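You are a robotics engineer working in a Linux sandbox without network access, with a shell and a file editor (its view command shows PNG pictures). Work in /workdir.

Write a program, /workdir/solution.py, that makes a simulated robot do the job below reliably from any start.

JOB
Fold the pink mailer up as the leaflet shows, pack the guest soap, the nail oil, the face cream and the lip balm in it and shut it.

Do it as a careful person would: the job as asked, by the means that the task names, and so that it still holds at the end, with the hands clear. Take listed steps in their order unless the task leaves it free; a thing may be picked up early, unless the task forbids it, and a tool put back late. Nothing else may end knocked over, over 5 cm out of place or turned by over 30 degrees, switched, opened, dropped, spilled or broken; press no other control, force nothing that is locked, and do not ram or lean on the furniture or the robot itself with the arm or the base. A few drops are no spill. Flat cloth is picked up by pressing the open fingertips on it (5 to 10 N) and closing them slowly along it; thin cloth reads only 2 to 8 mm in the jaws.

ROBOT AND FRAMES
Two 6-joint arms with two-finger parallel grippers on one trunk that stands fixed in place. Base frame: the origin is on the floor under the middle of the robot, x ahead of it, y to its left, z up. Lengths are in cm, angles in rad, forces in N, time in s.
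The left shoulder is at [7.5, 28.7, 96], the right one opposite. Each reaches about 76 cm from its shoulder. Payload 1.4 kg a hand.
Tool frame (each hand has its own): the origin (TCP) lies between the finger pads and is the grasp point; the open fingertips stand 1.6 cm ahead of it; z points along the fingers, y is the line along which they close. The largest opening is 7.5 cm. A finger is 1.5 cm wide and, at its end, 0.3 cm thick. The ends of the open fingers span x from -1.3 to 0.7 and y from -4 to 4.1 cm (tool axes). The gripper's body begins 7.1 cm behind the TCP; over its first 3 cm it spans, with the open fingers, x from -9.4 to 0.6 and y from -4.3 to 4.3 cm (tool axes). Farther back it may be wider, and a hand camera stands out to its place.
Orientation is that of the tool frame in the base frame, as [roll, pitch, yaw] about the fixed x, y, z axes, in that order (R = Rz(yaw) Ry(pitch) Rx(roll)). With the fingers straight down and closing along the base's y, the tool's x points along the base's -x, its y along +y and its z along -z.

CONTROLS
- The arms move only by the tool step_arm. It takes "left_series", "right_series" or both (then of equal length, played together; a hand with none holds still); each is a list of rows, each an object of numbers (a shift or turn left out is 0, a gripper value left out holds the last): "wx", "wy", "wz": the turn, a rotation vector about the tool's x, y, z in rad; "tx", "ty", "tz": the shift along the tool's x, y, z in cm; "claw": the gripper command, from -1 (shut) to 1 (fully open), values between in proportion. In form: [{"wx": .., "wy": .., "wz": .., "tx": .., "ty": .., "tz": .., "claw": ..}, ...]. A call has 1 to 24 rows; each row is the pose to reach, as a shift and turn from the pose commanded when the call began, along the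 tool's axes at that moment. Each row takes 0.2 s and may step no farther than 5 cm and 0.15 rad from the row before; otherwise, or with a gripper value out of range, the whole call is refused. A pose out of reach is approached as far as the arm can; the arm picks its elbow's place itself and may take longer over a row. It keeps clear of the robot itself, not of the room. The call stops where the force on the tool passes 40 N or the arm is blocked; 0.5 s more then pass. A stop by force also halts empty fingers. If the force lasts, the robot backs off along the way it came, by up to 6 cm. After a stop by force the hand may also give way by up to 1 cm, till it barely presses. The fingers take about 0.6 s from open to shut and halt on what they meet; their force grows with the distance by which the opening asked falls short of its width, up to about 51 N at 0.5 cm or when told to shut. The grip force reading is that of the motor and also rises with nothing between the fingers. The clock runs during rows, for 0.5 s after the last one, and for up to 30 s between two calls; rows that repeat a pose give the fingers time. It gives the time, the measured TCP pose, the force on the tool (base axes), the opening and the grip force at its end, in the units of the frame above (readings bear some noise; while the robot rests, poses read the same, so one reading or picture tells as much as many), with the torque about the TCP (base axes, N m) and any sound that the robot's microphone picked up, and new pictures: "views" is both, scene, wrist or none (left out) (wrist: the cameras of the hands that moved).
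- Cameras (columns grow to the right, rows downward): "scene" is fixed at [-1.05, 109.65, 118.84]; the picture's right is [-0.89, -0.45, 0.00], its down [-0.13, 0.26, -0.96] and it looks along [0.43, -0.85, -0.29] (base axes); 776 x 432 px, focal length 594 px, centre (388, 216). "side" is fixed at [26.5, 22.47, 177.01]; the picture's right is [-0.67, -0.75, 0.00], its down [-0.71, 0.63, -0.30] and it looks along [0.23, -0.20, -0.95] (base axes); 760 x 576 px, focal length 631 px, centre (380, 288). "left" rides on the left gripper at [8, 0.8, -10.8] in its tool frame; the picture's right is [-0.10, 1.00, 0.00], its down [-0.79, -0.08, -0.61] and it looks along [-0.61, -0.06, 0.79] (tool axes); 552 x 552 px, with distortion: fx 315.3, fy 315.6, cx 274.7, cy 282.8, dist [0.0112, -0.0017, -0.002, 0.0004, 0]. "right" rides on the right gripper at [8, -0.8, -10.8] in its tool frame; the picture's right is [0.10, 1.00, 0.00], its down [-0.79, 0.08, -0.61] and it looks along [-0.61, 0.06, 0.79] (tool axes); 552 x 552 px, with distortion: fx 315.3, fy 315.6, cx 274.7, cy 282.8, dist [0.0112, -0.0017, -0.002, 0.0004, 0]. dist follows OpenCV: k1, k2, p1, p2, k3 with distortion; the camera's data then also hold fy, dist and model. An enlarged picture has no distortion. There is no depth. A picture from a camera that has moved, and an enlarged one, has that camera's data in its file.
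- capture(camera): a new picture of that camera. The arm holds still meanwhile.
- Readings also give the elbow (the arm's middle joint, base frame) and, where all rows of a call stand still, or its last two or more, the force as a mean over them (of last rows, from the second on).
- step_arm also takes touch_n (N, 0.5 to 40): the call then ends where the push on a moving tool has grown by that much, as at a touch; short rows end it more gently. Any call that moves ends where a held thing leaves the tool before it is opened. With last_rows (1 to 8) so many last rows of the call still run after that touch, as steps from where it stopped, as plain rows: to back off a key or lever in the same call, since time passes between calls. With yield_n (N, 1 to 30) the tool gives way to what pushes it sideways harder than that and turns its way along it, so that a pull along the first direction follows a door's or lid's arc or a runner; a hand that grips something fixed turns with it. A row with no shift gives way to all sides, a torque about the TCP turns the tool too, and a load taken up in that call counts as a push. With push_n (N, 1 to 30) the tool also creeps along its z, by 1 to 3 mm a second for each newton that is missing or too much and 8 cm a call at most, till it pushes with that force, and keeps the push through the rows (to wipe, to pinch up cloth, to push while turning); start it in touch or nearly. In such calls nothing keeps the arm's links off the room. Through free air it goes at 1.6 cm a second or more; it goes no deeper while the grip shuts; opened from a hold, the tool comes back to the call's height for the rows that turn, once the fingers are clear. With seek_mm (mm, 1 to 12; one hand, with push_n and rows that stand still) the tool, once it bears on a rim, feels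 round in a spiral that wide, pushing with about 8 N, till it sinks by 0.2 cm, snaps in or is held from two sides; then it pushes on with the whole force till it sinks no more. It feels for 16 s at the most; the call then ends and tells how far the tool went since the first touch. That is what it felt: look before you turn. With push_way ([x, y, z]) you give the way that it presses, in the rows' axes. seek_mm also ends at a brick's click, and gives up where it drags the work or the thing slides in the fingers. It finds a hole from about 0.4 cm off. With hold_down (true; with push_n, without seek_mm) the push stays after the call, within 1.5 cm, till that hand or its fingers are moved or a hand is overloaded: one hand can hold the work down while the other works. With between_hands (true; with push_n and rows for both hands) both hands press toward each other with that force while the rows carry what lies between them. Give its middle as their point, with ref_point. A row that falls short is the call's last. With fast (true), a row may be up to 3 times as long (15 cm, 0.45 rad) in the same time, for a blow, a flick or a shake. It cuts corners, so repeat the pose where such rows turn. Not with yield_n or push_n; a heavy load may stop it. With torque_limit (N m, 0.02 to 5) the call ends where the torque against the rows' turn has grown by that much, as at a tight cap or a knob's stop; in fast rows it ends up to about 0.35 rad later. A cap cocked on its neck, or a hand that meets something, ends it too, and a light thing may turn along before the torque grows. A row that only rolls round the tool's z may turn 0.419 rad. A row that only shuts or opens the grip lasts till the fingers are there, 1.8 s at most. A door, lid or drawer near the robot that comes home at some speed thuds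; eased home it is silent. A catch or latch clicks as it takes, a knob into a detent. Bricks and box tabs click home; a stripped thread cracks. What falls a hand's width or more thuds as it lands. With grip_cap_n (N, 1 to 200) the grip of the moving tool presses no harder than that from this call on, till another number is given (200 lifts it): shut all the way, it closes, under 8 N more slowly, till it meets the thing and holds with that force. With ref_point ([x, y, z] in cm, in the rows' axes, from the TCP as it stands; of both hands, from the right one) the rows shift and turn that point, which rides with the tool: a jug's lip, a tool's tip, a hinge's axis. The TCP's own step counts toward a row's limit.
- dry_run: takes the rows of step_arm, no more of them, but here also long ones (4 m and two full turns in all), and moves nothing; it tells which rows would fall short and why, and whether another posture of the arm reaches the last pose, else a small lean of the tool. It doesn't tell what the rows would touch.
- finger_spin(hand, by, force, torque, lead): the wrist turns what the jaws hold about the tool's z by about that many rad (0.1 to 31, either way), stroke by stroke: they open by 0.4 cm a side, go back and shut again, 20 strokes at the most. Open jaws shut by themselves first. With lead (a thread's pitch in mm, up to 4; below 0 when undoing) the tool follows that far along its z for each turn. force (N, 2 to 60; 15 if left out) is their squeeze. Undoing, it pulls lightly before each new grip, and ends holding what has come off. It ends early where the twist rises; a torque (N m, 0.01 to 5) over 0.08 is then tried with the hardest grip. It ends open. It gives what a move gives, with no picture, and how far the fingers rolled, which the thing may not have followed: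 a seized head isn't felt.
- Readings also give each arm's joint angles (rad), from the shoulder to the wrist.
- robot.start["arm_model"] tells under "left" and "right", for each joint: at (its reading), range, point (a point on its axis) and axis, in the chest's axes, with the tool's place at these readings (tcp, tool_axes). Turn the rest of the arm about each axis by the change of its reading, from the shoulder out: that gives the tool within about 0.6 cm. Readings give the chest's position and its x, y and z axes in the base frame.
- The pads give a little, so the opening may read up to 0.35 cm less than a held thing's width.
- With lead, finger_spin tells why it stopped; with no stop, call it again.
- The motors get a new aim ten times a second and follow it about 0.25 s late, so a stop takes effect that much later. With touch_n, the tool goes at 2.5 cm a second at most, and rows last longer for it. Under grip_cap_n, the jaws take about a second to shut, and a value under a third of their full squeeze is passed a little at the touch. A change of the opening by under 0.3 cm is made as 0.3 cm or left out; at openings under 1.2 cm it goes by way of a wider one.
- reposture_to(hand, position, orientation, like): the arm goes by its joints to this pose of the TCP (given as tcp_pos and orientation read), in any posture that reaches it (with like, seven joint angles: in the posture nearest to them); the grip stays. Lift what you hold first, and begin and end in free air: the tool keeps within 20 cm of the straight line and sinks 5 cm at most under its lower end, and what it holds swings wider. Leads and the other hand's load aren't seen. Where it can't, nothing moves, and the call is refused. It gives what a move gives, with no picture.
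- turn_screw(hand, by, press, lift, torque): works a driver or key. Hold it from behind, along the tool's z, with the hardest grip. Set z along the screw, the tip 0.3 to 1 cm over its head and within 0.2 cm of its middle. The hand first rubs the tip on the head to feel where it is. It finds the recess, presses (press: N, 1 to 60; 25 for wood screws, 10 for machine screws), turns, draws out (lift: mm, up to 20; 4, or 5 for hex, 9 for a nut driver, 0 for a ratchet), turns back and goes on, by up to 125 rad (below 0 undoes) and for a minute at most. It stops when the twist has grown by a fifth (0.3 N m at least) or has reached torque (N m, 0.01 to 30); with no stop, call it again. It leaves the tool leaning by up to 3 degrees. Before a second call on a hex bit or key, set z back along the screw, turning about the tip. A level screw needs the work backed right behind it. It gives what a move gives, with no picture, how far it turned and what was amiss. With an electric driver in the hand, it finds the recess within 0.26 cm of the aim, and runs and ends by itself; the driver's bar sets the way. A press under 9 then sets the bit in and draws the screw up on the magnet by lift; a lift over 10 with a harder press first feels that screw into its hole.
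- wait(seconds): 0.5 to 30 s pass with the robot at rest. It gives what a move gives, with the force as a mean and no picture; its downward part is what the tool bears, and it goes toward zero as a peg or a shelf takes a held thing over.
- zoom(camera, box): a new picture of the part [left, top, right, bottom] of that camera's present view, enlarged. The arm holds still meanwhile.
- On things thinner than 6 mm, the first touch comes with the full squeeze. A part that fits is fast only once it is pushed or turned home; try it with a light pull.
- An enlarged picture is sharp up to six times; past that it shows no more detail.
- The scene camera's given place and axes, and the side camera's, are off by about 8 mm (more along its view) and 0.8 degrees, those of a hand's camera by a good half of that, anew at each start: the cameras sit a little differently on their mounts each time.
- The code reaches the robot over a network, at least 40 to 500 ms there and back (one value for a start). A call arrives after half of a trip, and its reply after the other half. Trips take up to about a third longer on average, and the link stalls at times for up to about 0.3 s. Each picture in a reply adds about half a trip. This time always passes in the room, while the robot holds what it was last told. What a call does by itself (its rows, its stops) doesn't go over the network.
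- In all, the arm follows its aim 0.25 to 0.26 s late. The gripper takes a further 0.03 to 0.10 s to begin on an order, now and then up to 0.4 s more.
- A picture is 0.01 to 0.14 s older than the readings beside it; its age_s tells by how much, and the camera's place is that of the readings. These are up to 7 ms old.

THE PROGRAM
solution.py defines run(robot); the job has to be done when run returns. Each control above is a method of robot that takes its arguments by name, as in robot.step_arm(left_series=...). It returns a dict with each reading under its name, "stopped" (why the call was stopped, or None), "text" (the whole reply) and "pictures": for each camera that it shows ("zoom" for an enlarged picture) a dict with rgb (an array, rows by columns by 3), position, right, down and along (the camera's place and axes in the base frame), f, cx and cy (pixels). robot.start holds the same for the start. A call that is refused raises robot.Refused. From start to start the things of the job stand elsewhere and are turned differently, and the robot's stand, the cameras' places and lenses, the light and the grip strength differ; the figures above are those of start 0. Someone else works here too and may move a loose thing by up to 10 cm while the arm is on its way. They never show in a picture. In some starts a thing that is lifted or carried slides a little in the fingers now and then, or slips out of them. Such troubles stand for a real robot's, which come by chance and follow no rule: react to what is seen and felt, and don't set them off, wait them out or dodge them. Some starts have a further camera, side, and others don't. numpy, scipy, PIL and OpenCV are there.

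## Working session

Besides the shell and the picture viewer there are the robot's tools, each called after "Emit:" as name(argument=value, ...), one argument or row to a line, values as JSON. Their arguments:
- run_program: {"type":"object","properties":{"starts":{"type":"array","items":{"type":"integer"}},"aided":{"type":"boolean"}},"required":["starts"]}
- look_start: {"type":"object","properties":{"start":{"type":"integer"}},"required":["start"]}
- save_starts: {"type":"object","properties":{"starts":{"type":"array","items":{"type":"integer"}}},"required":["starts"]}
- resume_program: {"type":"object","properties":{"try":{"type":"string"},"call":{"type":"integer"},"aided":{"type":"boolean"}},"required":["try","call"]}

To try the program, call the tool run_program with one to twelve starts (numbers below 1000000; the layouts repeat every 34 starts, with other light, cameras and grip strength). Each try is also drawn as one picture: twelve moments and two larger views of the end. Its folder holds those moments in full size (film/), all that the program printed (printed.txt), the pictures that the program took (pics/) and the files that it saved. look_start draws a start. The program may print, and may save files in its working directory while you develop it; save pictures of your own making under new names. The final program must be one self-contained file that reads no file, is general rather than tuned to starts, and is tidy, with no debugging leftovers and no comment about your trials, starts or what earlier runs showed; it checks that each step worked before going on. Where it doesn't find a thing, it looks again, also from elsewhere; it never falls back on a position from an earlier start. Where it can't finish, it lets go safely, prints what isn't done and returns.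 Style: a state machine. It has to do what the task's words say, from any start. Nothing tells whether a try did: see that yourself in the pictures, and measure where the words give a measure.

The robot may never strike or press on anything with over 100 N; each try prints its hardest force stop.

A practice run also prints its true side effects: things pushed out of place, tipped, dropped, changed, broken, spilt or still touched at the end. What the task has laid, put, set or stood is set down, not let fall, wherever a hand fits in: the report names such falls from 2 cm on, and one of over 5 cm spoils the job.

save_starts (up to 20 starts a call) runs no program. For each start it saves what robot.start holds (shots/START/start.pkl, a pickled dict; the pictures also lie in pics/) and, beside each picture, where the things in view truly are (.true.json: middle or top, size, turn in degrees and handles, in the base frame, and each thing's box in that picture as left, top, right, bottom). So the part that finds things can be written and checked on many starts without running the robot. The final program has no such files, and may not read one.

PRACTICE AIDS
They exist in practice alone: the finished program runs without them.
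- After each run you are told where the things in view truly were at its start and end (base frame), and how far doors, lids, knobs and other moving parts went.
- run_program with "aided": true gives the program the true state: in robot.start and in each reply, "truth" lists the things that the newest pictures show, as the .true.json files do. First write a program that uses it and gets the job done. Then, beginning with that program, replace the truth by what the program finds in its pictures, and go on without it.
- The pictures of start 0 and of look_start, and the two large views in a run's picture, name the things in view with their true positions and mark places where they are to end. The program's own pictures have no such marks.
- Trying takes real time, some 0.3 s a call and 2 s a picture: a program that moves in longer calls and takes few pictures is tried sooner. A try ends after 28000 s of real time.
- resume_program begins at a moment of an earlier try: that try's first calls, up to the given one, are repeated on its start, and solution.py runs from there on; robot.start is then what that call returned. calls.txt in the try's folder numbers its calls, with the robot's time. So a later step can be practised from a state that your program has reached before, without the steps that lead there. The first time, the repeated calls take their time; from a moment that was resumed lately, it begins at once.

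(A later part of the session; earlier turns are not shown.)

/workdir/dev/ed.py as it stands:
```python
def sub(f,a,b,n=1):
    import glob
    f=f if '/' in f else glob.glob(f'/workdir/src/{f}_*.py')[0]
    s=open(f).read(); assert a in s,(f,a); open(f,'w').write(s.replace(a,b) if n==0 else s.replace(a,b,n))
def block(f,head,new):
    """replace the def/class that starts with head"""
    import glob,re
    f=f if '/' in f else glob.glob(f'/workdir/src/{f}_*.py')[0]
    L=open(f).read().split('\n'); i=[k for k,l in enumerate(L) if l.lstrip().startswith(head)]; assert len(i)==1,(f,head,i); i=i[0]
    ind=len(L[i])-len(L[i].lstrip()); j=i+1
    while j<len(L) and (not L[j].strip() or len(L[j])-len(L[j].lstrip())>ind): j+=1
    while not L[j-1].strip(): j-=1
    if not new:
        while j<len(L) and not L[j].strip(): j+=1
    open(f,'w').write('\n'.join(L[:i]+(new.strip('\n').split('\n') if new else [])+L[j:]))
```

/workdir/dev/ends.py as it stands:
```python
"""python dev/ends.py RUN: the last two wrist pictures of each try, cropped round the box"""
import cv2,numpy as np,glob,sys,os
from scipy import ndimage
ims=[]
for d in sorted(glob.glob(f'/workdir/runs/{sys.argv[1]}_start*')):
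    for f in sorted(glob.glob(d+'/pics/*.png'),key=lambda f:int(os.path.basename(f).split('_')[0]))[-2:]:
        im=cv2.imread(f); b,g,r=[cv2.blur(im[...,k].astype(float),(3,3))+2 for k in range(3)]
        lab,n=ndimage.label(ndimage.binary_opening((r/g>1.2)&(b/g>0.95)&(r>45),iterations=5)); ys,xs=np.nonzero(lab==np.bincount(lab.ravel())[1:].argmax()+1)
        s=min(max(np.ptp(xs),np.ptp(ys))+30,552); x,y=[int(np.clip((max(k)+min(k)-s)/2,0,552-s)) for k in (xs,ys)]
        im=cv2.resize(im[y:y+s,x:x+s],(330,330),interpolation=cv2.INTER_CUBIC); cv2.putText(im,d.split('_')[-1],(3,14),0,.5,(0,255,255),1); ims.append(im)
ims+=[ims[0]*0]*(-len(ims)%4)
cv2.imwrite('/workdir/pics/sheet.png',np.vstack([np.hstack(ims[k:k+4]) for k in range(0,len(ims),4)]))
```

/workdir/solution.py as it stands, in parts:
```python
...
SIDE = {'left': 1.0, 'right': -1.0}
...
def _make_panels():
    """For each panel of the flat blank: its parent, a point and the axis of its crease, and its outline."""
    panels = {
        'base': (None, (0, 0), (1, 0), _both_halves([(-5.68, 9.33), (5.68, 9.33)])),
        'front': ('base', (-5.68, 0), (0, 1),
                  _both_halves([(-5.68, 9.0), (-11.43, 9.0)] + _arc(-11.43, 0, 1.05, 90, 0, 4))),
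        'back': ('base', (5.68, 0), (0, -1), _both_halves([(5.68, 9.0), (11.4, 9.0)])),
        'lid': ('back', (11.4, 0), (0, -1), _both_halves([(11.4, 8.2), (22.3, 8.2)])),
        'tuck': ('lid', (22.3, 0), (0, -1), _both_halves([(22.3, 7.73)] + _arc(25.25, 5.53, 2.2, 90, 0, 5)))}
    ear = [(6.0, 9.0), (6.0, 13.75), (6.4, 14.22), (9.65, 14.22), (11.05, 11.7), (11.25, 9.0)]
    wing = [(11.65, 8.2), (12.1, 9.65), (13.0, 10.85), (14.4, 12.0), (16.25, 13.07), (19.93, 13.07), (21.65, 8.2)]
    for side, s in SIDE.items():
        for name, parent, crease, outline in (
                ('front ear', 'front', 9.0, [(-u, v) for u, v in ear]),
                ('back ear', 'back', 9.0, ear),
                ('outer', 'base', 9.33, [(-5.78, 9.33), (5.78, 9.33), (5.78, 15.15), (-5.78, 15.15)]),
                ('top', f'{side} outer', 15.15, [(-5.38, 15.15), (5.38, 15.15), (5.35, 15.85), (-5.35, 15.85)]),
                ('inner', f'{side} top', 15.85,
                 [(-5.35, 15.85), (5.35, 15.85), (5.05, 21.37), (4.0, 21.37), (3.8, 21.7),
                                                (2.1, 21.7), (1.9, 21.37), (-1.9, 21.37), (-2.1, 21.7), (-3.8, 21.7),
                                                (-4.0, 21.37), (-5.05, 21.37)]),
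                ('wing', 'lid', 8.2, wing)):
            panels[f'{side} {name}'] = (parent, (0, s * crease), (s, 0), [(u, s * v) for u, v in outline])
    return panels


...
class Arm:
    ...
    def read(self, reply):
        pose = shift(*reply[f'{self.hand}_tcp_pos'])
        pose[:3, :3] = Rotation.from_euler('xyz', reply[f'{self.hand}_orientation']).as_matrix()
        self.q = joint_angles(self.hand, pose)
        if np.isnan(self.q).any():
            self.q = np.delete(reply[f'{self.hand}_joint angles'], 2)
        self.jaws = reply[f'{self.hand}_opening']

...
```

View /workdir/pics/sheet.png

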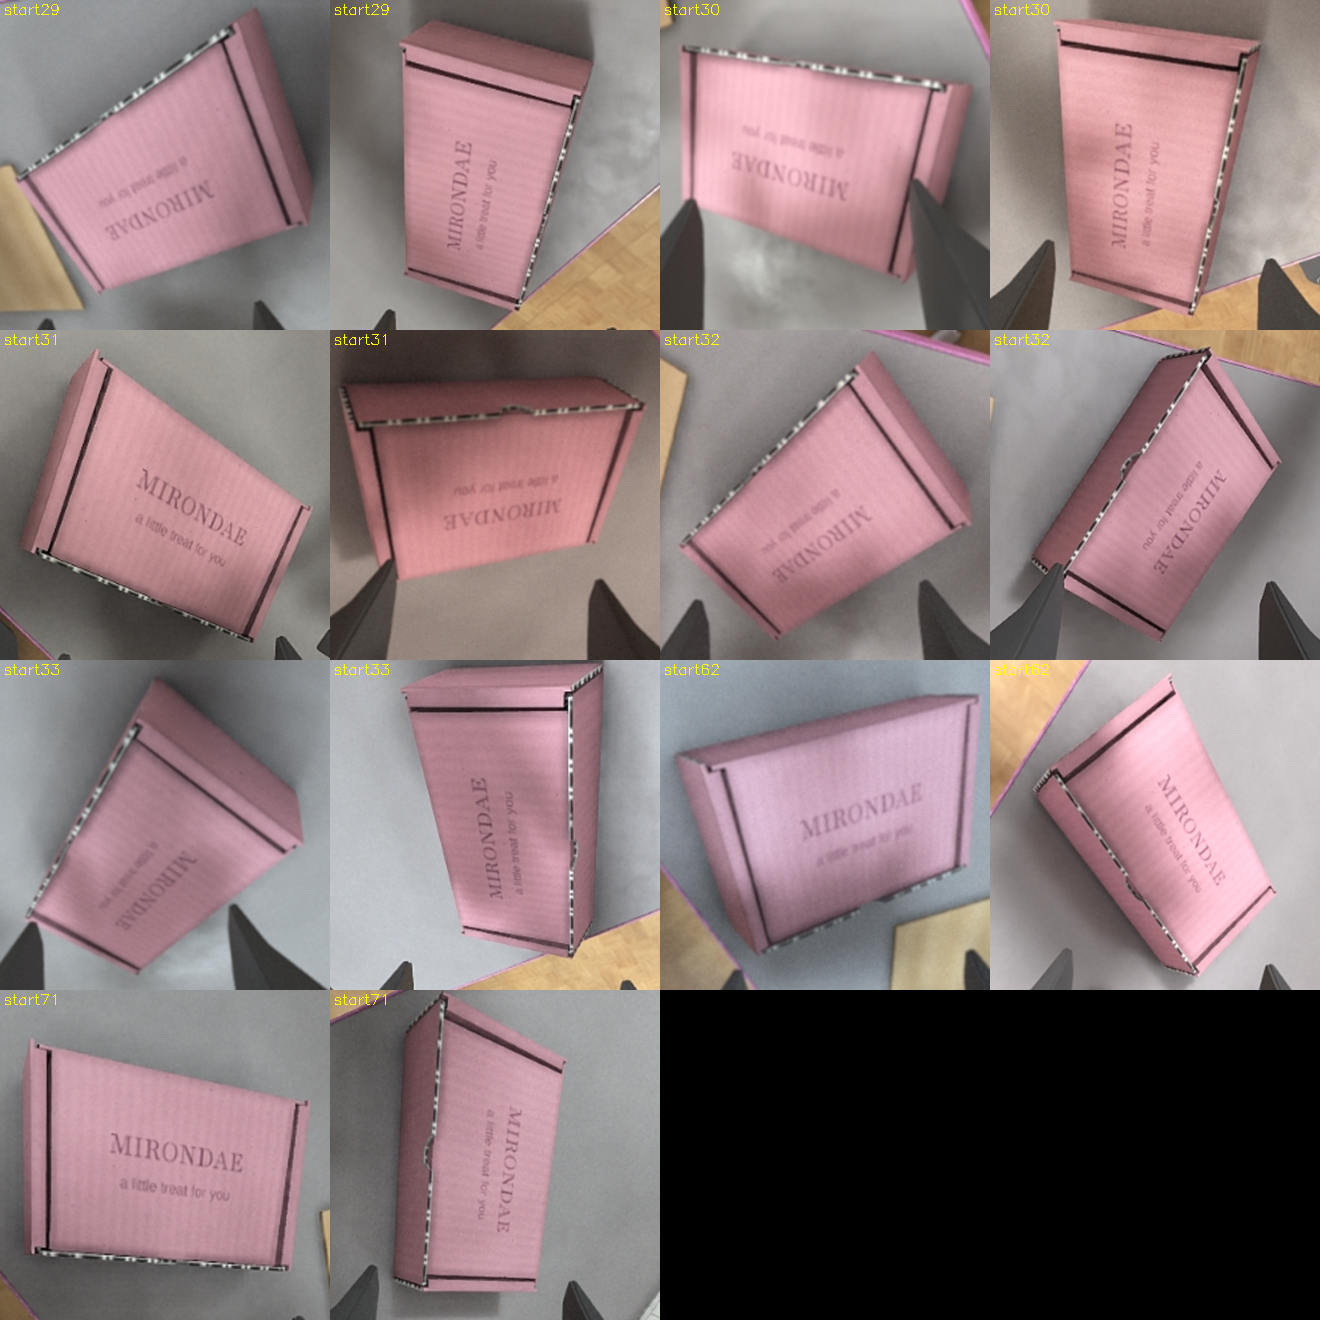

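```bash
cd /workdir; cat src/e_rig.py src/g_plan.py
```

```text
# ---------------------------------------------------------------- moving

ROWS = 24  # in one call


class Arm:
    """One arm's model, what it was last told, and points around the thing that it carries (in the tool frame)."""

    def __init__(self, hand, start):
        self.hand = hand
        self.read(start)
        picture = start['pictures'][hand]
        camera = shift(*picture['position'])
        camera[:3, :3] = Rotation.from_matrix(np.array([picture[k] for k in ('right', 'down', 'along')]).T).as_matrix()
        self.model = ArmModel(hand, inv(tool_pose(hand, self.q)) @ camera)
        self.balance = WhiteBalance()
        self.lags = [np.array([0.25, 0.84, 0.49, 0.55, 0.46, 0.44]) * DEG]
        self.opening, self.load = self.jaws, None
        self.forget_aim()

    def read(self, reply):
        pose = shift(*reply[f'{self.hand}_tcp_pos'])
        pose[:3, :3] = Rotation.from_euler('xyz', reply[f'{self.hand}_orientation']).as_matrix()
        self.q = joint_angles(self.hand, pose)
        if np.isnan(self.q).any():
            self.q = np.delete(reply[f'{self.hand}_joint angles'], 2)
        self.jaws = reply[f'{self.hand}_opening']

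    def forget_aim(self):
        self.aim, self.told, self.way, self.adrift = self.q, self.q, np.zeros(6), True

    @property
    def pose(self):
        return self.model.tool(self.q, self.way)

    def loaded_pose(self, force):
        return self.model.tool(self.q - UNREAD_GIVE * yielding(self.hand, self.q, force), self.way)

    def balls(self):
        return arm_balls(self.model, self.q, self.jaws)

    def orders(self, path):
        """The angles to ask for along a path: each joint is led by as much as its friction holds it back."""
        lead = np.median(self.lags, 0) - self.model.errors[ArmModel.BACKLASH]
        orders = []
        for q in path:
            self.way = np.where(np.abs(q - self.aim) > 2e-4, np.sign(q - self.aim), self.way)
            self.aim = q
            orders.append(np.clip(q + lead * self.way, JOINT_LOW + 0.01, JOINT_HIGH - 0.01))
        return np.array(orders)

    def series(self, rows):
        """The rows (six joint angles and the opening) as the robot takes them."""
        moves = as_six(inv(tool_pose(self.hand, self.told)) @ tool_pose(self.hand, rows[:, :6]))
        self.told, self.opening = rows[-1, :6], rows[-1, 6]
        return [dict(zip(('tx', 'ty', 'tz', 'wx', 'wy', 'wz', 'claw'), map(float, row)))
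                for row in np.c_[moves, np.clip(2 * rows[:, 6] / WIDE - 1, -1, 1)]]


def strides(poses):
    """The shift and the turn from each pose to the next."""
    six = as_six(inv(poses[:-1]) @ poses[1:])
    return np.linalg.norm(six[:, :3], axis=1), np.linalg.norm(six[:, 3:], axis=1)


def subdivided(rows, counts):
    """The rows after the first, with each step cut into so many equal ones."""
    return np.concatenate([np.linspace(a, b, int(n) + 1)[1:] for a, b, n in zip(rows[:-1], rows[1:], counts)])


class Rig:
    """Moves the arms along true poses and takes views."""

    def __init__(self, robot):
        self.robot = robot
        self.arms = {hand: Arm(hand, robot.start) for hand in SIDE}
        self.room = Room()
        self.random = np.random.default_rng(0)
        self.reply = robot.start
        self.clicks = 0

    def note(self, reply):
        self.reply = reply
        self.clicks += sum(line.count('click') for line in reply['text'].splitlines() if line.startswith('heard'))
        for arm in self.arms.values():
            arm.read(reply)

    def view(self, hand):
        arm = self.arms[hand]
        picture = self.robot.capture(camera=hand)['pictures'][hand]
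        balls = np.r_[np.c_[arm.balls(), BALL_RADII + 0.35][BEHIND_TIP < 10],
                      np.c_[self.arms[OTHER[hand]].balls(), BALL_RADII + 0.5]]
        return View(picture, arm.balance, hand, arm.q, arm.way, arm.model.camera(arm.q, arm.way), balls)

    def wait(self, seconds):
        self.note(self.robot.wait(seconds=float(seconds)))

    def play(self, paths):
        """Runs paths of rows (six joint angles and the opening), one for each hand that moves."""
        length, orders = max(len(path) for path in paths.values()), {}
        for hand, path in paths.items():
            path = np.asarray(path)[np.minimum(np.arange(length), len(path) - 1)]
            if joint_room(path[:, :6]).min() < -0.03:
                raise Trouble(f'the {hand} arm cannot reach')
            orders[hand] = np.c_[self.arms[hand].orders(path[:, :6]), path[:, 6]]
        orders = {hand: orders.get(hand, np.tile([*arm.told, arm.opening], (length, 1)))
                  for hand, arm in self.arms.items()}
        while any(len(rows) for rows in orders.values()):
            orders = self.step(orders)

    def step(self, orders):
        """Makes one call out of the first of these orders and returns those that are left."""
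        orders = {hand: np.r_[[[*self.arms[hand].told, self.arms[hand].opening]], rows]
                  for hand, rows in orders.items()}
        far, turned = np.max([strides(tool_pose(hand, rows[:, :6])) for hand, rows in orders.items()], 0)
        counts = np.ceil(np.maximum(far / 4.6, turned / 0.14) + 1e-6)
        orders = {hand: np.r_[rows[:1], subdivided(rows, counts)] for hand, rows in orders.items()}
        series = {f'{hand}_series': self.arms[hand].series(rows[1:ROWS + 1]) for hand, rows in orders.items()}
        self.note(self.robot.step_arm(**series))
        done = self.rows_done(orders)
        return {hand: rows[done + 1:] for hand, rows in orders.items()}

    def rows_done(self, orders):
        """How many rows the last call has run; if it ended early, what the arms are told now is worked out."""
        short = re.search(r'(\w+) hand out of reach.*?row (\d+).*?short by ([\d.]+) cm', self.reply['text'])
        lost_touch = re.search(r'row (\d+).*held thing left', self.reply['stopped'] or '')
        if lost_touch:
            for arm in self.arms.values():
                arm.told, arm.adrift = arm.q, True
            return int(lost_touch[1]) - 1
        if not short and not self.reply['stopped']:
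            return ROWS
        if "robot's body" in self.reply['text']:
            self.room.body_front = min(self.room.body_front + 0.5, 18.6)
        for hand, arm in self.arms.items():
            arm.forget_aim()
            if not self.reply['stopped']:
                ends = orders[hand][int(short[2]) - 1:][:2, :6]
                share = min(float(short[3]) / (strides(tool_pose(hand, ends))[0][0] + 0.01), 1) * (hand == short[1])
                arm.told = ends[1] + share * (ends[0] - ends[1])
        raise Trouble(f'a move was cut short: {self.reply["stopped"] or "out of reach"}')

    def grip(self, hand, opening, force):
        """Moves the fingers alone; from now on they squeeze no harder than this force."""
        self.arms[hand].opening = opening
        rows = [{'claw': float(2 * opening / WIDE - 1)}] * 6
        self.note(self.robot.step_arm(**{f'{hand}_series': rows}, grip_cap_n=float(force)))
        if self.reply['stopped']:
            for arm in self.arms.values():
                arm.told, arm.adrift = arm.q, True

    def clearance(self, hand, q, opening, things=()):
        """For each posture, the smallest gap of the arm and its load to the room, the other arm and the things."""
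        arm = self.arms[hand]
        balls = arm_balls(arm.model, q, opening)
        gaps = [self.room.gaps(balls).min(-1), self.room.body_gap(balls),
                gap_between(balls, self.arms[OTHER[hand]].balls()) - 1.5]
        gaps += [(thing.distance(balls) - BALL_RADII).min(-1) for thing in things]
        if arm.load is not None:
            gaps += [thing.distance(apply(arm.model.tool(q), arm.load)).min(-1) for thing in things]
        return np.min(gaps, 0)

    def detour(self, hand, ends, size):
        """Random postures between two ends: the hand draws back from each, and swings out by about this much."""
        model = self.arms[hand].model
        up, back = self.random.uniform(0, [[8], [10]], (2, 2)) * self.random.integers(0, 2, (2, 2))
        drawn = shift(z=up) @ model.tool(ends) @ shift(z=-back)
        near = model.joints(drawn)
        far = model.joints(shift(*size * (self.random.normal(0, 6, (2, 3)) + [-5, 3 * SIDE[hand], 7]).T) @ drawn)
        far = far + self.random.uniform(0, 0.4) * (far[::-1] - far) * self.random.integers(0, 2, (2, 1))
        vias = np.r_[near[:1], far, near[1:]]
        return np.r_[ends[:1], np.clip(vias[np.isfinite(vias).all(1)], JOINT_LOW + 0.06, JOINT_HIGH - 0.06), ends[1:]]

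    def route(self, hand, goal, opening, things=(), margin=1.5):
        """Rows through free air to a goal; the fingers take their new opening half way."""
        if joint_room(goal) < 0:
            raise Trouble(f'the {hand} arm cannot reach')
        ends, end_openings = np.array([self.arms[hand].aim, goal]), [self.arms[hand].jaws, opening]
        end_gaps = self.clearance(hand, ends, end_openings, things)
        best, shortest, attempts = None, np.inf, 1500
        for attempt in itertools.takewhile(lambda count: count < attempts, itertools.count()):
            stops = self.detour(hand, ends, self.random.uniform(0, min(0.4 + attempt / 40, 1.8))) if attempt else ends
            fine = np.r_[stops[:1], subdivided(stops, [12] * (len(stops) - 1))]
            far, turned = strides(tool_pose(hand, fine))
            time = np.r_[0, np.cumsum(np.maximum(far / 3.0, turned / 0.11) + 1e-6)]
            if time[-1] < shortest:
                ticks = np.linspace(0, time[-1], 2 * int(np.ceil(time[-1])) + 1)
                path = np.array([np.interp(ticks, time, column) for column in fine.T]).T
                openings = np.where(ticks < 0.5 * time[-1], *end_openings)
                needed = np.minimum(end_gaps[0] + 0.3 * ticks, end_gaps[1] + 0.3 * ticks[::-1]) - 0.3
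                if (self.clearance(hand, path, openings, things) >= np.minimum(margin, needed)).all():
                    best = np.c_[path, np.where(ticks < 0.5 * time[-1], self.arms[hand].opening, opening)][2::2]
                    shortest, attempts = time[-1], min(attempts, attempt + 25 * bool(attempt))
        if best is None:
            raise Trouble(f'the {hand} arm finds no free way')
        return best

    def travel(self, hand, goal, opening=None, things=(), margin=1.5):
        arm = self.arms[hand]
        rows = self.route(hand, goal, arm.opening if opening is None else opening, things, margin)
        self.play({hand: np.r_[rows, rows[-1:]]})
        if not arm.adrift and len(rows) > 4:
            arm.lags.append((arm.told - arm.q) * arm.way)
        self.anchor(hand)

    def anchor(self, hand):
        """Rows count from the pose last commanded; after one fell short, that pose is set anew."""
        arm = self.arms[hand]
        if arm.adrift:
            pose = tool_pose(hand, arm.told)
            with contextlib.suppress(self.robot.Refused):
                self.note(self.robot.reposture_to(
                    hand=hand, position=pose[:3, 3].tolist(), like=np.insert(arm.told, 2, 0).tolist(),
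                    orientation=Rotation.from_matrix(pose[:3, :3]).as_euler('xyz').tolist()))
                arm.adrift = False

    def viewpoints(self, hand, target, distance, things=(), wanted=40):
        """Free postures from which the hand's camera sees the target over the fingers, from as far as it takes."""
        model, found = self.arms[hand].model, np.zeros((0, 6))
        bearing = np.arctan2(target[1] - 30 * SIDE[hand], target[0] - 6)
        for far in distance * 1.18**np.arange(1, 7):
            pitch, lean, roll = self.random.uniform([-60, -40, -100], [25, 40, 100], (1500, 3)).T * DEG
            tools = turn(EZ, bearing) @ turn(EY, pitch) @ turn(EX, lean) @ turn(EZ, roll) @ DOWN
            ranges = self.random.uniform(0.75 * far, far, (1500, 1))
            sight = ranges * unit(EZ - self.random.uniform(0.2, 0.48, (1500, 1)) * EY)
            aimed = apply(tools @ model.camera_mount, sight[:, None])[:, 0]
            q = model.joints(shift(*(target - aimed).T) @ tools)
            q = q[ease(q) > 0.1][:8 * wanted]
            if len(q):
                found = np.r_[found, q[self.clearance(hand, q, WIDE, things) > 3.5]]
            if len(found) >= wanted:
                break
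        if not len(found):
            raise Trouble(f'the {hand} hand cannot look there')
        return found

    def in_sight(self, cameras, points, shapes=()):
        """Which of the points each camera shows, past its fingers and these shapes of the mailer."""
        local = apply(inv(cameras), points)
        x, y = np.moveaxis(local[..., :2] / np.maximum(local[..., 2:], 1), -1, 0)
        shown = (np.abs(x) < 0.83) & (y > -0.83) & (y < np.where(np.abs(x) < 0.27, 0.7, -0.08))
        for frames in map(Mailer.frames, shapes):
            shown &= [card_hits(frames, eye, points).min(0) > 0.98 for eye in cameras[:, :3, 3]]
        return shown

    def face(self, hand, target, distance, things=(), rate=None):
        """Turns a hand's camera on a target, from the pose that rates best."""
        arm = self.arms[hand]
        q = self.viewpoints(hand, target, distance, things)[:120]
        ring = turn(EZ, np.arange(0, 6.2, 0.4))[:, :3, 0]

        def steep_and_wide(cameras):
            return (unit(cameras[:, :3, 3] - target)[:, 2]
                    + self.in_sight(cameras, target + distance / 3 * ring).mean(1) / 3
                    + self.in_sight(cameras, target + 3 * ring + EZ, things[:1]).mean(1))

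        scores = (rate or steep_and_wide)(arm.model.camera(q))
        self.travel(hand, q[np.argmax(scores - 0.08 * np.abs(q - arm.aim).max(1))], WIDE, things, 2.5)


# ---------------------------------------------------------------- planning

HOLD_TWIST = 13.0  # N cm that a hold bears for each cm between its fingers
MOST_GIVE = 21.5  # an arm that is told to go farther than this beyond what it presses on counts as blocked


def sliding(forces):
    """What is left of pushes on the card after the friction that they cause themselves."""
    level = forces * [1, 1, 0]
    return unit(level) * np.maximum(np.linalg.norm(level, axis=-1) + 0.4 * np.minimum(forces[..., 2], 0), 0)[..., None]


def worth(margins):
    """Rates margins that are scaled so that 1 is plenty; any that is used up rules a choice out."""
    margins = np.nan_to_num(np.array(np.broadcast_arrays(*margins)), nan=-1.0)
    return np.where(margins.min(0) > 0, -(np.maximum(1 - margins, 0)**2).sum(0), -np.inf)


@dataclasses.dataclass
class Plan:
    """A hand and a way for a stroke, and the stroke and way with which the other hand holds the card."""
    score: float
    place: np.ndarray
    hand: str
    way: int
    hold: tuple


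class Planner:
    """Chooses among the ways of one stroke, wherever the mailer lies."""

    def __init__(self, rig, stroke):
        self.rig, self.room, self.stroke, self.held = rig, rig.room, stroke, stroke.keys[0].held
        merits = worth([stroke.gaps / 1.2]) - stroke.costs
        self.ways = np.argsort(-merits)[:min(np.isfinite(merits).sum(), 3000)]
        self.merits = merits[self.ways]
        self.poses, self.openings, self.forces = (
            np.stack([getattr(key, part)[self.ways] for key in stroke.keys], 1)
            for part in ('pose', 'opening', 'force'))
        self.sequels = [Planner(rig, sequel) for sequel in stroke.sequels]

    def hold(self):
        return self.stroke.holding(self.stroke)

    def room_gaps(self, balls):
        """Gaps to the room and the robot; the fingers may touch the bare table, but not at its edge."""
        gaps, heights = self.room.gaps(balls), balls[..., 2] - BALL_RADII - TABLE
        touching = (gaps >= heights - 0.01) & (gaps > -0.1) & (BEHIND_TIP < 6)
        at_edge = (np.abs(self.room.depth[grid_cells(balls)]) < 2) & (heights < 0.15)
        return np.minimum(np.select([at_edge, touching], [-1.0, 9.0], gaps).min(-1), self.room.body_gap(balls))

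    def wrist_gaps(self, balls, place, keys):
        """Gaps between the card and the wrist or forearm, which are given for each of these keys."""
        behind = (BEHIND_TIP >= 20) & (BEHIND_TIP <= 30)
        balls = apply(self.stroke.mailer.pose @ inv(on_table(place)), balls[..., behind, :])
        gaps = [(key.shape.distance(balls[:, k]) - BALL_RADII[behind]).min(1) for k, key in enumerate(keys)]
        return np.min(gaps, 0) + 0.5

    def _workers(self, hand, place, most):
        """The best ways for a hand on its own: their scores, numbers and balls."""
        model, count = self.rig.arms[hand].model, len(self.stroke.keys)
        merits = self.merits + self.stroke.suits[hand][self.ways]
        rows = np.flatnonzero(np.isfinite(merits))
        for key in (0, -1, count // 3, 2 * count // 3):
            rows = rows[ease(model.joints(on_table(place) @ self.poses[rows, key])) > 0.04]
        rows = rows[:20 * most]
        q = model.joints(on_table(place) @ self.poses[rows])
        told = q + yielding(hand, q, self.forces[rows] @ on_table(place)[:3, :3].T)
        room = np.minimum(ease(q), joint_room(told) + 0.03).min(1)
        good = (room > 0.04) & (np.abs(np.diff(q, axis=1)).max((1, 2)) < 1.5)
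        rows, room = rows[good], room[good]
        balls, told = (arm_balls(model, angles[good], self.openings[rows]) for angles in (q, told))
        gaps = np.min([self.room_gaps(balls).min(1), self.room.body_gap(told).min(1),
                       self.wrist_gaps(balls, place, self.stroke.keys)], 0)
        scores = worth([room / 0.2, gaps / 1.5]) + merits[rows]
        held = [key.held for key in self.stroke.keys]
        return [(scores[k], rows[k], np.r_[balls[k, held], told[k, held]])
                for k in np.argsort(-scores)[:most] if np.isfinite(scores[k])]

    def _holders(self, hand, place, most):
        """Holds that a hand can take on its own: their scores, ways and balls."""
        model, first, last = self.rig.arms[hand].model, self.hold.keys[0], self.hold.keys[self.hold.pause]
        ways = np.flatnonzero(self.hold.gaps > 0.3)[:3000]
        above, poses = on_table(place) @ first.pose[ways], on_table(place) @ last.pose[ways]
        room = np.minimum(*(ease(model.joints(ends), 0.6) for ends in (above, shift(z=-3) @ poses)))
        supported = self.room.depth[grid_cells(poses[:, :3, 3])] > 1 + last.opening[ways] / 2
        rows = np.flatnonzero((room > 0.02) & supported)
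        rows = rows[np.argsort(-np.minimum(room[rows], 0.2), kind='stable')[:most]]
        ways, q = ways[rows], model.joints(poses[rows])
        told, openings = q + yielding(hand, q, last.force[ways]), last.opening[ways]
        balls, room = arm_balls(model, q, openings), np.fmin(room[rows], joint_room(told))
        keys = self.stroke.keys[::2]
        gaps = np.minimum(self.hold.gaps[ways], self.wrist_gaps(np.repeat(balls[:, None], len(keys), 1), place, keys))
        pressed = arm_balls(model, told, openings)
        give = np.linalg.norm(pressed[:, 0] - balls[:, 0], axis=1)
        margins = [room / 0.2, self.room_gaps(balls) / 1.5, gaps / 2.0, (self.room.body_gap(pressed) - 0.5) / 2.5,
                   (MOST_GIVE - give) / 4]
        return worth(margins) - self.hold.costs[ways], ways, balls

    def plan(self, place, effort=12):
        """The best plan with the mailer at a place, or None."""
        best = None
        for hand in SIDE:
            workers = self._workers(hand, place, effort)
            if workers and self.held:
                hold_scores, holds, hold_balls = self._holders(OTHER[hand], place, 25 * effort)
                poses, openings = (getattr(self.hold.keys[self.hold.pause], part)[holds]
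                                   for part in ('pose', 'opening'))
                if not np.isfinite(hold_scores).any():
                    continue
            if workers and self.sequels:
                workers = self._with_sequels(hand, place, workers)
            for score, row, balls in workers:
                hold = None
                if best is not None and score < best.score:
                    break
                if self.held:
                    levers = self.poses[row, :, :3, 3] - poses[:, None, :3, 3]
                    twists = np.abs(np.cross(levers, sliding(self.forces[row]))[..., 2]).max(1)
                    strain = twists / (HOLD_TWIST * np.maximum(openings, 2))
                    scores = hold_scores + 0.6 * worth([1 - strain])
                    scores[gap_between(hold_balls, balls[len(balls) // 2]) < 1.5] = -np.inf
                    free = np.isfinite(scores)
                    scores[free] += worth([(gap_between(hold_balls[free], balls) - 1.5) / 3])
                    score, hold = score + scores.max(), (self.hold, holds[scores.argmax()])
                if np.isfinite(score) and (best is None or score > best.score):
                    best = Plan(score, place, hand, self.ways[row], hold)
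        if best is not None:
            best.score -= 0.35 * max(self.stroke.inset - self.room.inset(place), 0)
        return best

    def beside(self, hand, place, postures):
        """For each posture (as balls) in which the other arm may stay, the score and number of a hand's best way."""
        workers = self._workers(hand, place, 40)
        if not workers:
            return np.full(len(postures), -np.inf), [None] * len(postures)
        scores = np.array([score + worth([(gap_between(postures, balls) - 1.5) / 3]) for score, _, balls in workers])
        return scores.max(0), [self.ways[workers[k][1]] for k in scores.argmax(0)]

    def _with_sequels(self, hand, place, workers):
        """The ways of a hand, rated also by the worst stroke that the other hand is to make beside it."""
        postures = np.array([balls[self.stroke.pause] for _, _, balls in workers])
        worst = np.min([sequel.beside(OTHER[hand], place, postures)[0] for sequel in self.sequels], 0)
        rated = [(score + 0.5 * extra, row, balls)
                 for (score, row, balls), extra in zip(workers, worst) if np.isfinite(extra)]
        return sorted(rated, key=lambda worker: -worker[0])

    def other_places(self, wanted=8):
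        """Plans with the mailer moved to where there is room for it, the best first."""
        mailer, random, room = self.stroke.mailer, self.rig.random, self.room
        places = random.uniform([24, -4, -130 * DEG], [54, 36, 150 * DEG], (5000, 3))
        places = places[room.takes(mailer, places)]
        costs = (np.abs(places[:, 2] - mailer.place[2]) / 5 + np.abs(places[:, 2] - 20 * DEG) / 8
                 + np.linalg.norm(places[:, :2] - mailer.place[:2], axis=1) / 150
                 + np.linalg.norm(places[:, :2] - [34, 4], axis=1) / 80)
        plans = []
        for k in np.argsort(costs + random.uniform(0, 0.3, len(costs)))[:500]:
            plan = self.plan(places[k], 4)
            if plan is not None:
                plans.append((plan.score - costs[k], plan))
                if sum(plan.score > -0.6 for _, plan in plans) + len(plans) / 5 > wanted:
                    break
        return [plan for _, plan in sorted(plans, key=lambda entry: -entry[0])]
```

```bash
cd /workdir && cat src/h_bench.py; grep -n "#" src/b_box.py src/c_vision.py src/f_strokes.py | cut -c1-170; grep -n -i -E "print\(|open\(|truth|debug|trial|start [0-9]" solution.py
```

```text
# ---------------------------------------------------------------- working on the mailer

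PARKED = {'left': np.array([-0.7, -0.25, 1.7, 1.3, np.pi / 2, 0]),
          'right': np.array([-0.2, -0.25, 1.7, 1.3, np.pi / 2, 0])}


class Bench:
    """Carries out strokes on the mailer and keeps track of it."""

    def __init__(self, rig, mailer):
        self.rig = rig
        self.mailer = self.seen = mailer
        self.loose, self.fixed, self.attempts = [], {}, collections.defaultdict(list)
        self.holder, self.held, self.leaving = None, None, None

    def shapes(self, hand):
        """What a hand keeps clear of: the mailer as it should be and, unless that cannot be, as it was last seen."""
        possible = (self.seen.distance(self.rig.arms[hand].balls()) - BALL_RADII).min() > 1
        return [self.mailer, self.seen] if possible and self.holder is None else [self.mailer]

    def turn_to_mailer(self, hand, distance, earlier):
        """Brings a hand's camera to see the mailer, and above all its loose panels, from a new side."""
        panels = RIM_PANEL[::5]
        points = apply(self.mailer.frames()[panels], RIM_POINT[::5, None])[:, 0]
        weights = np.where(np.isin(np.array(NAMES)[panels], self.loose), 3.0, 1.0)
        middle = np.average(points, 0, weights)

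        def rate(cameras):
            eyes = cameras[:, :3, 3]
            shown = self.rig.in_sight(cameras, points, [self.mailer])
            alike = np.max([unit(eyes - middle) @ unit(eye - middle) for eye in [*earlier, middle]], 0)
            steep = unit(eyes - middle)[:, 2]
            return shown @ weights / weights.sum() - np.abs(steep - 0.83) - 1.5 * np.maximum(alike - 0.75, 0)

        self.rig.face(hand, middle, distance, self.shapes(hand), rate)
        arm = self.rig.arms[hand]
        return arm.model.camera(arm.q)[:3, 3]

    def look(self):
        """Finds the mailer's place and shape with both hands' cameras."""
        self.let_go()
        eyes = []
        for distance, enough in ((31, 0.72), (38, 0.65), (46, 0.6), (33, 0.55)):
            for hand in sorted(SIDE, key=lambda hand: self.rig.arms[hand].pose[2, 3]):
                eyes.append(self.turn_to_mailer(hand, distance, eyes))
            views = [self.rig.view(hand) for hand in SIDE]
            guesses = [self.mailer, self.seen]
            guesses += [shape.changed(lying='back') for shape in guesses if 10 < shape['back'] < 50]
            if self.seen['front'] < 20:
                guesses += [self.seen.changed({'back': back}, lying=lying) for back in (10, 22, 35)
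                            for lying in ('base', 'back')]
            guesses = [relocated(guess, views) for guess in guesses]
            guess = max(guesses, key=lambda shape: agreement(shape, views, 2))
            found = fit_shape(guess, views, self.loose, self.fixed)
            if shown_share(found, views) > enough:
                hidden = [f'{side} {part}' for side in SIDE if found.rolled(side) for part in FLAP[1:]]
                self.mailer = self.seen = found.changed({name: LATCHED[name] for name in hidden}, lying=found.lying)
                self.loose = []
                return
        raise Trouble('the mailer is not to be seen')

    def confirm(self, hand):
        """Checks with a hand that has come near that the mailer still lies where it was seen."""
        views = [self.rig.view(hand)]
        found = relocated(self.mailer, views)
        moved = np.linalg.norm((found.place - self.mailer.place) * [1, 1, 8])
        if moved > 1.5 and agreement(found, views, 4) > agreement(self.mailer, views, 4) + 30:
            self.mailer = found
            raise Trouble('the mailer has been moved')

    def rows(self, hand, poses, openings, forces):
        q = self.rig.arms[hand].model.joints(poses)
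        q = q + yielding(hand, q, forces)
        return np.c_[q, np.broadcast_to(openings, len(q))]

    def follow(self, hand, poses, openings, forces=np.zeros((1, 3))):
        """Moves a hand along poses at which it pushes with these forces; a holding hand braces against them."""
        paths = {hand: self.rows(hand, poses, openings, forces)}
        if self.holder == OTHER[hand] and np.abs(forces).max() > 0:
            pose, opening, force = (part[-1:] for part in self.held)
            paths[self.holder] = self.rows(self.holder, pose, opening, force - 0.7 * sliding(forces))
        self.rig.play(paths)

    def park(self, hand):
        if self.holder == hand:
            self.let_go()
        if np.abs(self.rig.arms[hand].aim - PARKED[hand]).max() > 0.01:
            self.rig.travel(hand, PARKED[hand], things=self.shapes(hand))

    def approach(self, hand, poses, openings, park=True):
        """Brings a hand to the first of these poses, with the other hand out of the way of them all."""
        arm, other = self.rig.arms[hand], self.rig.arms[OTHER[hand]]
        q = arm.model.joints(poses)
        if park and self.holder is None and gap_between(arm_balls(arm.model, q, openings), other.balls()).min() < 6:
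            self.park(other.hand)
        self.rig.travel(hand, q[0], np.ravel(openings)[0], self.shapes(hand))

    def reach(self, stroke, hand, way):
        self.approach(hand, self.mailer.pose @ np.array([key.pose[way] for key in stroke.keys]),
                      np.array([key.opening[way] for key in stroke.keys]))

    def placed(self, legs):
        """The poses, openings and forces of legs of a stroke, in the robot's frame."""
        poses, openings, forces = map(np.concatenate, zip(*legs))
        return self.mailer.pose @ poses, openings, forces @ self.mailer.pose[:3, :3].T

    def let_go(self):
        hand, self.holder = self.holder, None
        if hand is not None:
            self.follow(hand, *self.leaving)

    def back_off(self):
        """Takes the hands out of the mailer, along their fingers, from wherever a move has ended."""
        for hand, arm in self.rig.arms.items():
            gap = min((shape.distance(arm.balls()) - BALL_RADII).min() for shape in (self.mailer, self.seen))
            if hand != self.holder and gap < 1.5:
                opening = min(arm.jaws + 2, WIDE) if arm.jaws < 1.5 else arm.jaws
                rows = self.rows(hand, arm.pose @ shift(z=-np.r_[0, 0, 0, 0:8]), opening, 0 * EZ)
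                gaps = self.rig.room.body_gap(arm_balls(arm.model, rows[:, :6], opening))
                rows = rows[np.logical_and.accumulate((joint_room(rows[:, :6]) > 0) & (gaps >= min(gaps[0], 0.5)))]
                if len(rows):
                    with contextlib.suppress(Trouble):
                        self.rig.play({hand: rows})
        with contextlib.suppress(Trouble):
            self.let_go()

    def make(self, stroke, plan):
        if plan.hold is not None:
            self.work(plan.hold[0], OTHER[plan.hand], plan.hold[1])
        self.work(stroke, plan.hand, plan.way)
        for sequel in stroke.sequels:
            hand, posture = OTHER[plan.hand], self.rig.arms[plan.hand].balls()
            scores, ways = Planner(self.rig, sequel).beside(hand, self.mailer.place, posture[None])
            if np.isfinite(scores[0]):
                self.work(sequel, hand, ways[0])

    def work(self, stroke, hand, way):
        self.reach(stroke, hand, way)
        if self.holder is None:
            self.confirm(hand)
        self.play(stroke, hand, way)

    def play(self, stroke, hand, way):
        """Goes through a stroke's keys, up to its pause; at steered ones, the hand is led on by as much as it lags."""
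        legs, lead, last_lead = [], np.zeros(3), np.zeros(3)
        last = stroke.pause or len(stroke.keys) - 1
        swings = np.ptp([key.shape.angles for key in stroke.keys], axis=0)
        self.loose += [name for name, swing in zip(NAMES, swings) if swing > 0 and name not in self.loose]
        for k, key in enumerate(stroke.keys[1:last + 1], 1):
            legs.append(stroke.leg(way, k))
            held = stroke.keys[min(k + 1, last)].held
            if k == last or held != key.held or key.dwell or key.steered:
                poses, openings, forces = self.placed(legs)
                lead, ramp = lead * key.steered, len(legs[0][0])
                leads = np.linspace(last_lead, lead, ramp + 1)[np.minimum(np.arange(len(poses)) + 1, ramp)]
                self.follow(hand, shift(*leads.T) @ poses, openings, forces)
                self.mailer = key.shape.changed(place=self.mailer.place, lying=key.shape.lying)
                legs, last_lead = [], lead
            if key.pinched and self.rig.arms[hand].jaws < 0.1:
                raise Trouble(f'the {hand} hand has missed the card')
            if key.dwell or key.steered:
                lag = self.lag(hand, poses[-1], forces[-1], lead)
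                lead = capped(lead + 0.7 * lag * key.steered, 2.0)
                if key.dwell > 3 and lag @ unit(forces[-1]) > 0.2:
                    last_lead = lead = last_lead + min(lag @ unit(forces[-1]), 1.2) * unit(forces[-1])
                    self.follow(hand, shift(*lead) @ poses[-1:], openings[-1:], forces[-1:])
                if key.dwell >= 1:
                    self.rig.wait(key.dwell - 0.5)
                if key.home and self.lag(hand, poses[-1], forces[-1], lead) @ unit(forces[-1]) > 0.7:
                    raise Trouble('the card does not go home')
            if held != key.held:
                self.park(OTHER[hand])
        if stroke.pause:
            if self.holder is not None:
                self.park(self.holder)
            self.holder, self.held = hand, (shift(*last_lead) @ poses, openings, forces)
            self.leaving = self.placed([stroke.leg(way, k) for k in range(last + 1, len(stroke.keys))])

    def lag(self, hand, pose, force, lead):
        """How far a hand that is led on is short of a pose; it must have met the card about there."""
        lag = tip_of(pose) - tip_of(self.rig.arms[hand].loaded_pose(force))
        misses = np.array([lag, lag + lead])
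        if np.linalg.norm(misses, axis=1).min() > 2.5 or (misses @ unit(force)).max() < -1.6:
            raise Trouble(f'the {hand} hand has lost the card')
        return lag

    def slide_paths(self, goal):
        """Series of places over which the mailer gets to a goal without meeting anything."""
        room, start = self.rig.room, self.mailer.place
        allowed = room.conflicts(self.mailer, start)
        for attempt in range(200):
            stops = start + np.r_[0, np.sort(self.rig.random.random(2)), 1][:, None] * (goal - start)
            stops[1:3] += self.rig.random.normal([-5, 3, 0], [4, 6, 0.1], (2, 3)) * min(attempt / 30, 1)
            size = np.linalg.norm(np.diff(stops, axis=0) * [1, 1, 20], axis=1)
            path = subdivided(stops, np.ceil(size / 1.5))
            if (room.conflicts(self.mailer, path) <= (allowed + 2) * (np.arange(len(path)) < 3)).all():
                yield path

    def slides(self, goals):
        """Paths to the goals, best first, and then paths that go only part of the way."""
        for share, goal in itertools.product((1.0, 0.55, 0.3), goals[:6]):
            for path in itertools.islice(self.slide_paths(goal), 3):
                yield np.r_[[self.mailer.place], path[:int(np.ceil(share * len(path)))]]

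    def carry(self, goals):
        """Takes the mailer by its front wall toward one of the goals."""
        stroke = taking_front(self.mailer, self.rig.random).leave()
        planner = Planner(self.rig, stroke)
        for path in self.slides(goals if len(planner.ways) else []):
            places, clear, grips = shift(z=0.3) @ on_table(path), planner.poses[:, :1], planner.poses[:, 2:3]
            poses = np.concatenate([places[0] @ clear, places[::3] @ grips, places[-1] @ clear], 1)
            choices = []
            for hand, arm in self.rig.arms.items():
                q = arm.model.joints(poses)
                balls = arm_balls(arm.model, q, 3.5)
                card = self.mailer.distance(apply(self.mailer.pose @ inv(places[::3]), balls[:, 1:-1])) - BALL_RADII
                gaps = np.minimum(planner.room_gaps(balls).min(1), card[..., BEHIND_TIP >= 20].min((1, 2)))
                jumps = np.abs(np.diff(q, axis=1)).max((1, 2))
                scores = worth([ease(q).min(1) / 0.2, gaps / 1.5, 1.5 - jumps]) + planner.merits
                choices.append((scores.max(), hand, scores.argmax()))
            score, hand, row = max(choices)
            if np.isfinite(score):
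                way, leaving, stroke.keys = planner.ways[row], stroke.keys[2:], stroke.keys[:3]
                self.park(OTHER[hand])
                self.approach(hand, poses[row], 3.5)
                self.confirm(hand)
                self.play(stroke, hand, way)
                self.follow(hand, places @ grips[row], 0.0)
                self.mailer, stroke.keys = self.mailer.changed(place=path[-1]), leaving
                self.play(stroke, hand, way)
                return True
        return False

    def _draggers(self, hand, path, count=300):
        """Ways for shut fingertips to ride on the mailer along a path: their scores, points, poses and balls."""
        rig, model = self.rig, self.rig.arms[hand].model
        inner = FACE_POINT[cdist(FACE_POINT, RIM_POINT[RIM_CUT]).min(1) > 2]
        points = rig.random.permutation(inner)[:count] + CARD * EZ
        if self.fixed:
            points = spot(rig.random.uniform(-4, 4, count), rig.random.choice([-9, 9], count), 6.1)
        points = points[self.mailer.distance(apply(self.mailer.pose, points)) < 0.3]
        tips = np.swapaxes(apply(on_table(path), points), 0, 1)
        bearing = np.arctan2(tips[..., 1] - 30 * SIDE[hand], tips[..., 0] - 6) / DEG
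        reach = np.hypot(tips[..., 1] - 30 * SIDE[hand], tips[..., 0] - 6).max(1, keepdims=True)
        pitch = rig.random.uniform(-25, 5, reach.shape) - np.interp(reach, [44, 52, 66], [0, 8, 40])
        pitch = np.broadcast_to(np.maximum(pitch, -56), bearing.shape)
        poses = hand_pose(tips.reshape(-1, 3), bearing.ravel(), 0, pitch.ravel()).reshape(*bearing.shape, 4, 4)
        q = model.joints(poses)
        balls = arm_balls(model, q, 0.0)
        card = self.mailer.distance(apply(self.mailer.pose @ inv(on_table(path)), balls)) - BALL_RADII
        room = np.minimum(np.where(BEHIND_TIP < 6, 9, np.minimum(card, rig.room.gaps(balls))).min(-1),
                          rig.room.body_gap(balls)).min(1)
        scores = worth([ease(q, 0.7).min(1) / 0.2, room / 1.5, (rig.room.depth[grid_cells(tips)].min(1) - 1.5) / 2])
        return [part[np.isfinite(scores)][:60] for part in (scores, points, poses, balls)]

    def drag(self, goals):
        """Both hands press lightly on the mailer and slide it toward one of the goals."""
        for path in self.slides(goals):
            left, right = (self._draggers(hand, path) for hand in SIDE)
            scores = left[0][:, None] + right[0] + worth([(cdist(left[1], right[1]) - 12) / 12])
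            for i, j in np.transpose(np.unravel_index(np.argsort(-scores, None), scores.shape))[:300]:
                if np.isfinite(scores[i, j]) and all(gap_between(a, b) > 3 for a, b in zip(left[3][i], right[3][j])):
                    self._slide({'left': left[2][i], 'right': right[2][j]}, path[-1])
                    return True
        return False

    def pull(self):
        """The left hand alone slides the mailer by its middle, if it lies too far out for the right one."""
        place = self.mailer.place
        for path in self.slides([place + [x, -9, 0] for x in (-4, 0, 3) if place[1] > 24]):
            scores, points, poses, _ = self._draggers('left', path)
            if len(scores):
                off_middle = np.linalg.norm(points - FACE_POINT.mean(0), axis=1)
                self._slide({'left': poses[np.argmax(scores - off_middle / 10)]}, path[-1])
                return True
        return False

    def _slide(self, tracks, goal):
        paths = {}
        self.park('right')
        for hand, track in tracks.items():
            self.approach(hand, shift(z=3) @ track[:1], 0.0, park=False)
            pull = 3.3 * unit(np.gradient(track[:, :3, 3], axis=0)) - 5 * EZ
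            landing = shift(z=[2, 1.2, 0.6, 0.2, 0, 0, 0])
            pressing = np.outer([0, 0, 0, 0, 0, 2.5, 5], -EZ)
            poses = np.r_[landing @ track[0], track, landing[::-1] @ track[-1], [shift(z=3.5) @ track[-1]]]
            paths[hand] = self.rows(hand, poses, 0.0, np.r_[pressing, pull, pressing[::-1], [0 * EZ]])
        self.confirm('left')
        self.rig.play(paths)
        self.mailer = self.mailer.changed(place=goal)

    def move(self, goals):
        """Tells whether the mailer could be moved toward one of the goals."""
        lying = self.mailer.lying
        moved = bool(goals) and (self.mailer['front'] > 45 and self.carry(goals) or self.drag(goals) or self.pull())
        if moved:
            self.look()
        if self.mailer.lying != lying:
            raise Trouble('the mailer has tipped')
        return moved

    def prepare(self, stroke, least):
        """A plan for a stroke; or None, after moving the mailer to where the hands can work better."""
        planner = Planner(self.rig, stroke)
        plan = planner.plan(self.mailer.place)
        if plan is None or plan.score < least:
            goals = [other.place for other in planner.other_places() if plan is None or other.score > plan.score + 0.4]
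            if self.move(goals):
                return None
        return plan

    def perform(self, design, *details):
        """Makes a stroke and looks at what has come of it."""
        for least in (-0.9, -1.2, -1.6, -np.inf, -np.inf):
            stroke = design(self.mailer, self.rig.random, *details)
            stroke.shun(self.attempts[design, details])
            plan = self.prepare(stroke, least - 0.3 * len(stroke.sequels))
            if plan is not None:
                self.attempts[design, details].append((plan.hand, stroke.attitudes()[plan.way]))
                self.make(stroke, plan)
                return self.look()
        raise Trouble('the hands cannot get at the mailer')
src/b_box.py:3:# ---------------------------------------------------------------- the mailer
src/b_box.py:8:BROKEN = 23  # degrees at which a wall rests once its crease has given way
src/b_box.py:9:YIELD = np.array([0.8, 1.1, 0])  # N cm at which each cm of a crease along u or v gives way
src/c_vision.py:3:# ---------------------------------------------------------------- seeing
src/f_strokes.py:3:# ---------------------------------------------------------------- strokes
src/f_strokes.py:90:        self.inset = -np.inf  # how far from the table's edge the mailer should stand
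2724:        print('The mailer is folded, packed and shut.')
2735:        print(f'Stopped at {state.__name__} ({trouble}): {"; ".join(undone)}.')
```

```bash
cd /workdir && python - <<'E'
exec(open('/workdir/dev/ed.py').read())
sub('b','''                ('inner', f'{side} top', 15.85,
                 [(-5.35, 15.85), (5.35, 15.85), (5.05, 21.37), (4.0, 21.37), (3.8, 21.7),
                                                (2.1, 21.7), (1.9, 21.37), (-1.9, 21.37), (-2.1, 21.7), (-3.8, 21.7),
                                                (-4.0, 21.37), (-5.05, 21.37)]),
''','''                ('inner', f'{side} top', 15.85, inner),
''')
sub('b','''    for side, s in SIDE.items():
        for name, parent, crease, outline in (''','''    inner = [(-5.35, 15.85), (5.35, 15.85), (5.05, 21.37), (4.0, 21.37), (3.8, 21.7), (2.1, 21.7), (1.9, 21.37),
             (-1.9, 21.37), (-2.1, 21.7), (-3.8, 21.7), (-4.0, 21.37), (-5.05, 21.37)]
    for side, s in SIDE.items():
        for name, parent, crease, outline in (''')
import random
random.seed(5)
print([34*random.randrange(3,29000)+l for l in (7,10,12,13,14,16,17,18,20,21)])
E
cat src/[a-j]_*.py > solution.py && cp solution.py dev/final_083.py && python dev/lint.py && python -c "
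import solution,importlib.util as u,numpy as np
s=u.spec_from_file_location('o','dev/final_082.py');o=u.module_from_spec(s);import sys;sys.modules['o']=o;s.loader.exec_module(o)
print(o.PANELS==solution.PANELS)"; df -h /workdir | tail -1; free -m | head -2
```

```text
[694083, 284692, 826518, 399547, 886020, 769334, 937635, 824416, 726532, 590635]
used once: ['__name__', '__getitem__']
long []
True
/dev/vda        252G  8.0G   74G  10% /
               total        used        free      shared  buff/cache   available
Mem:            3984         423        3412          13         401        3561
```

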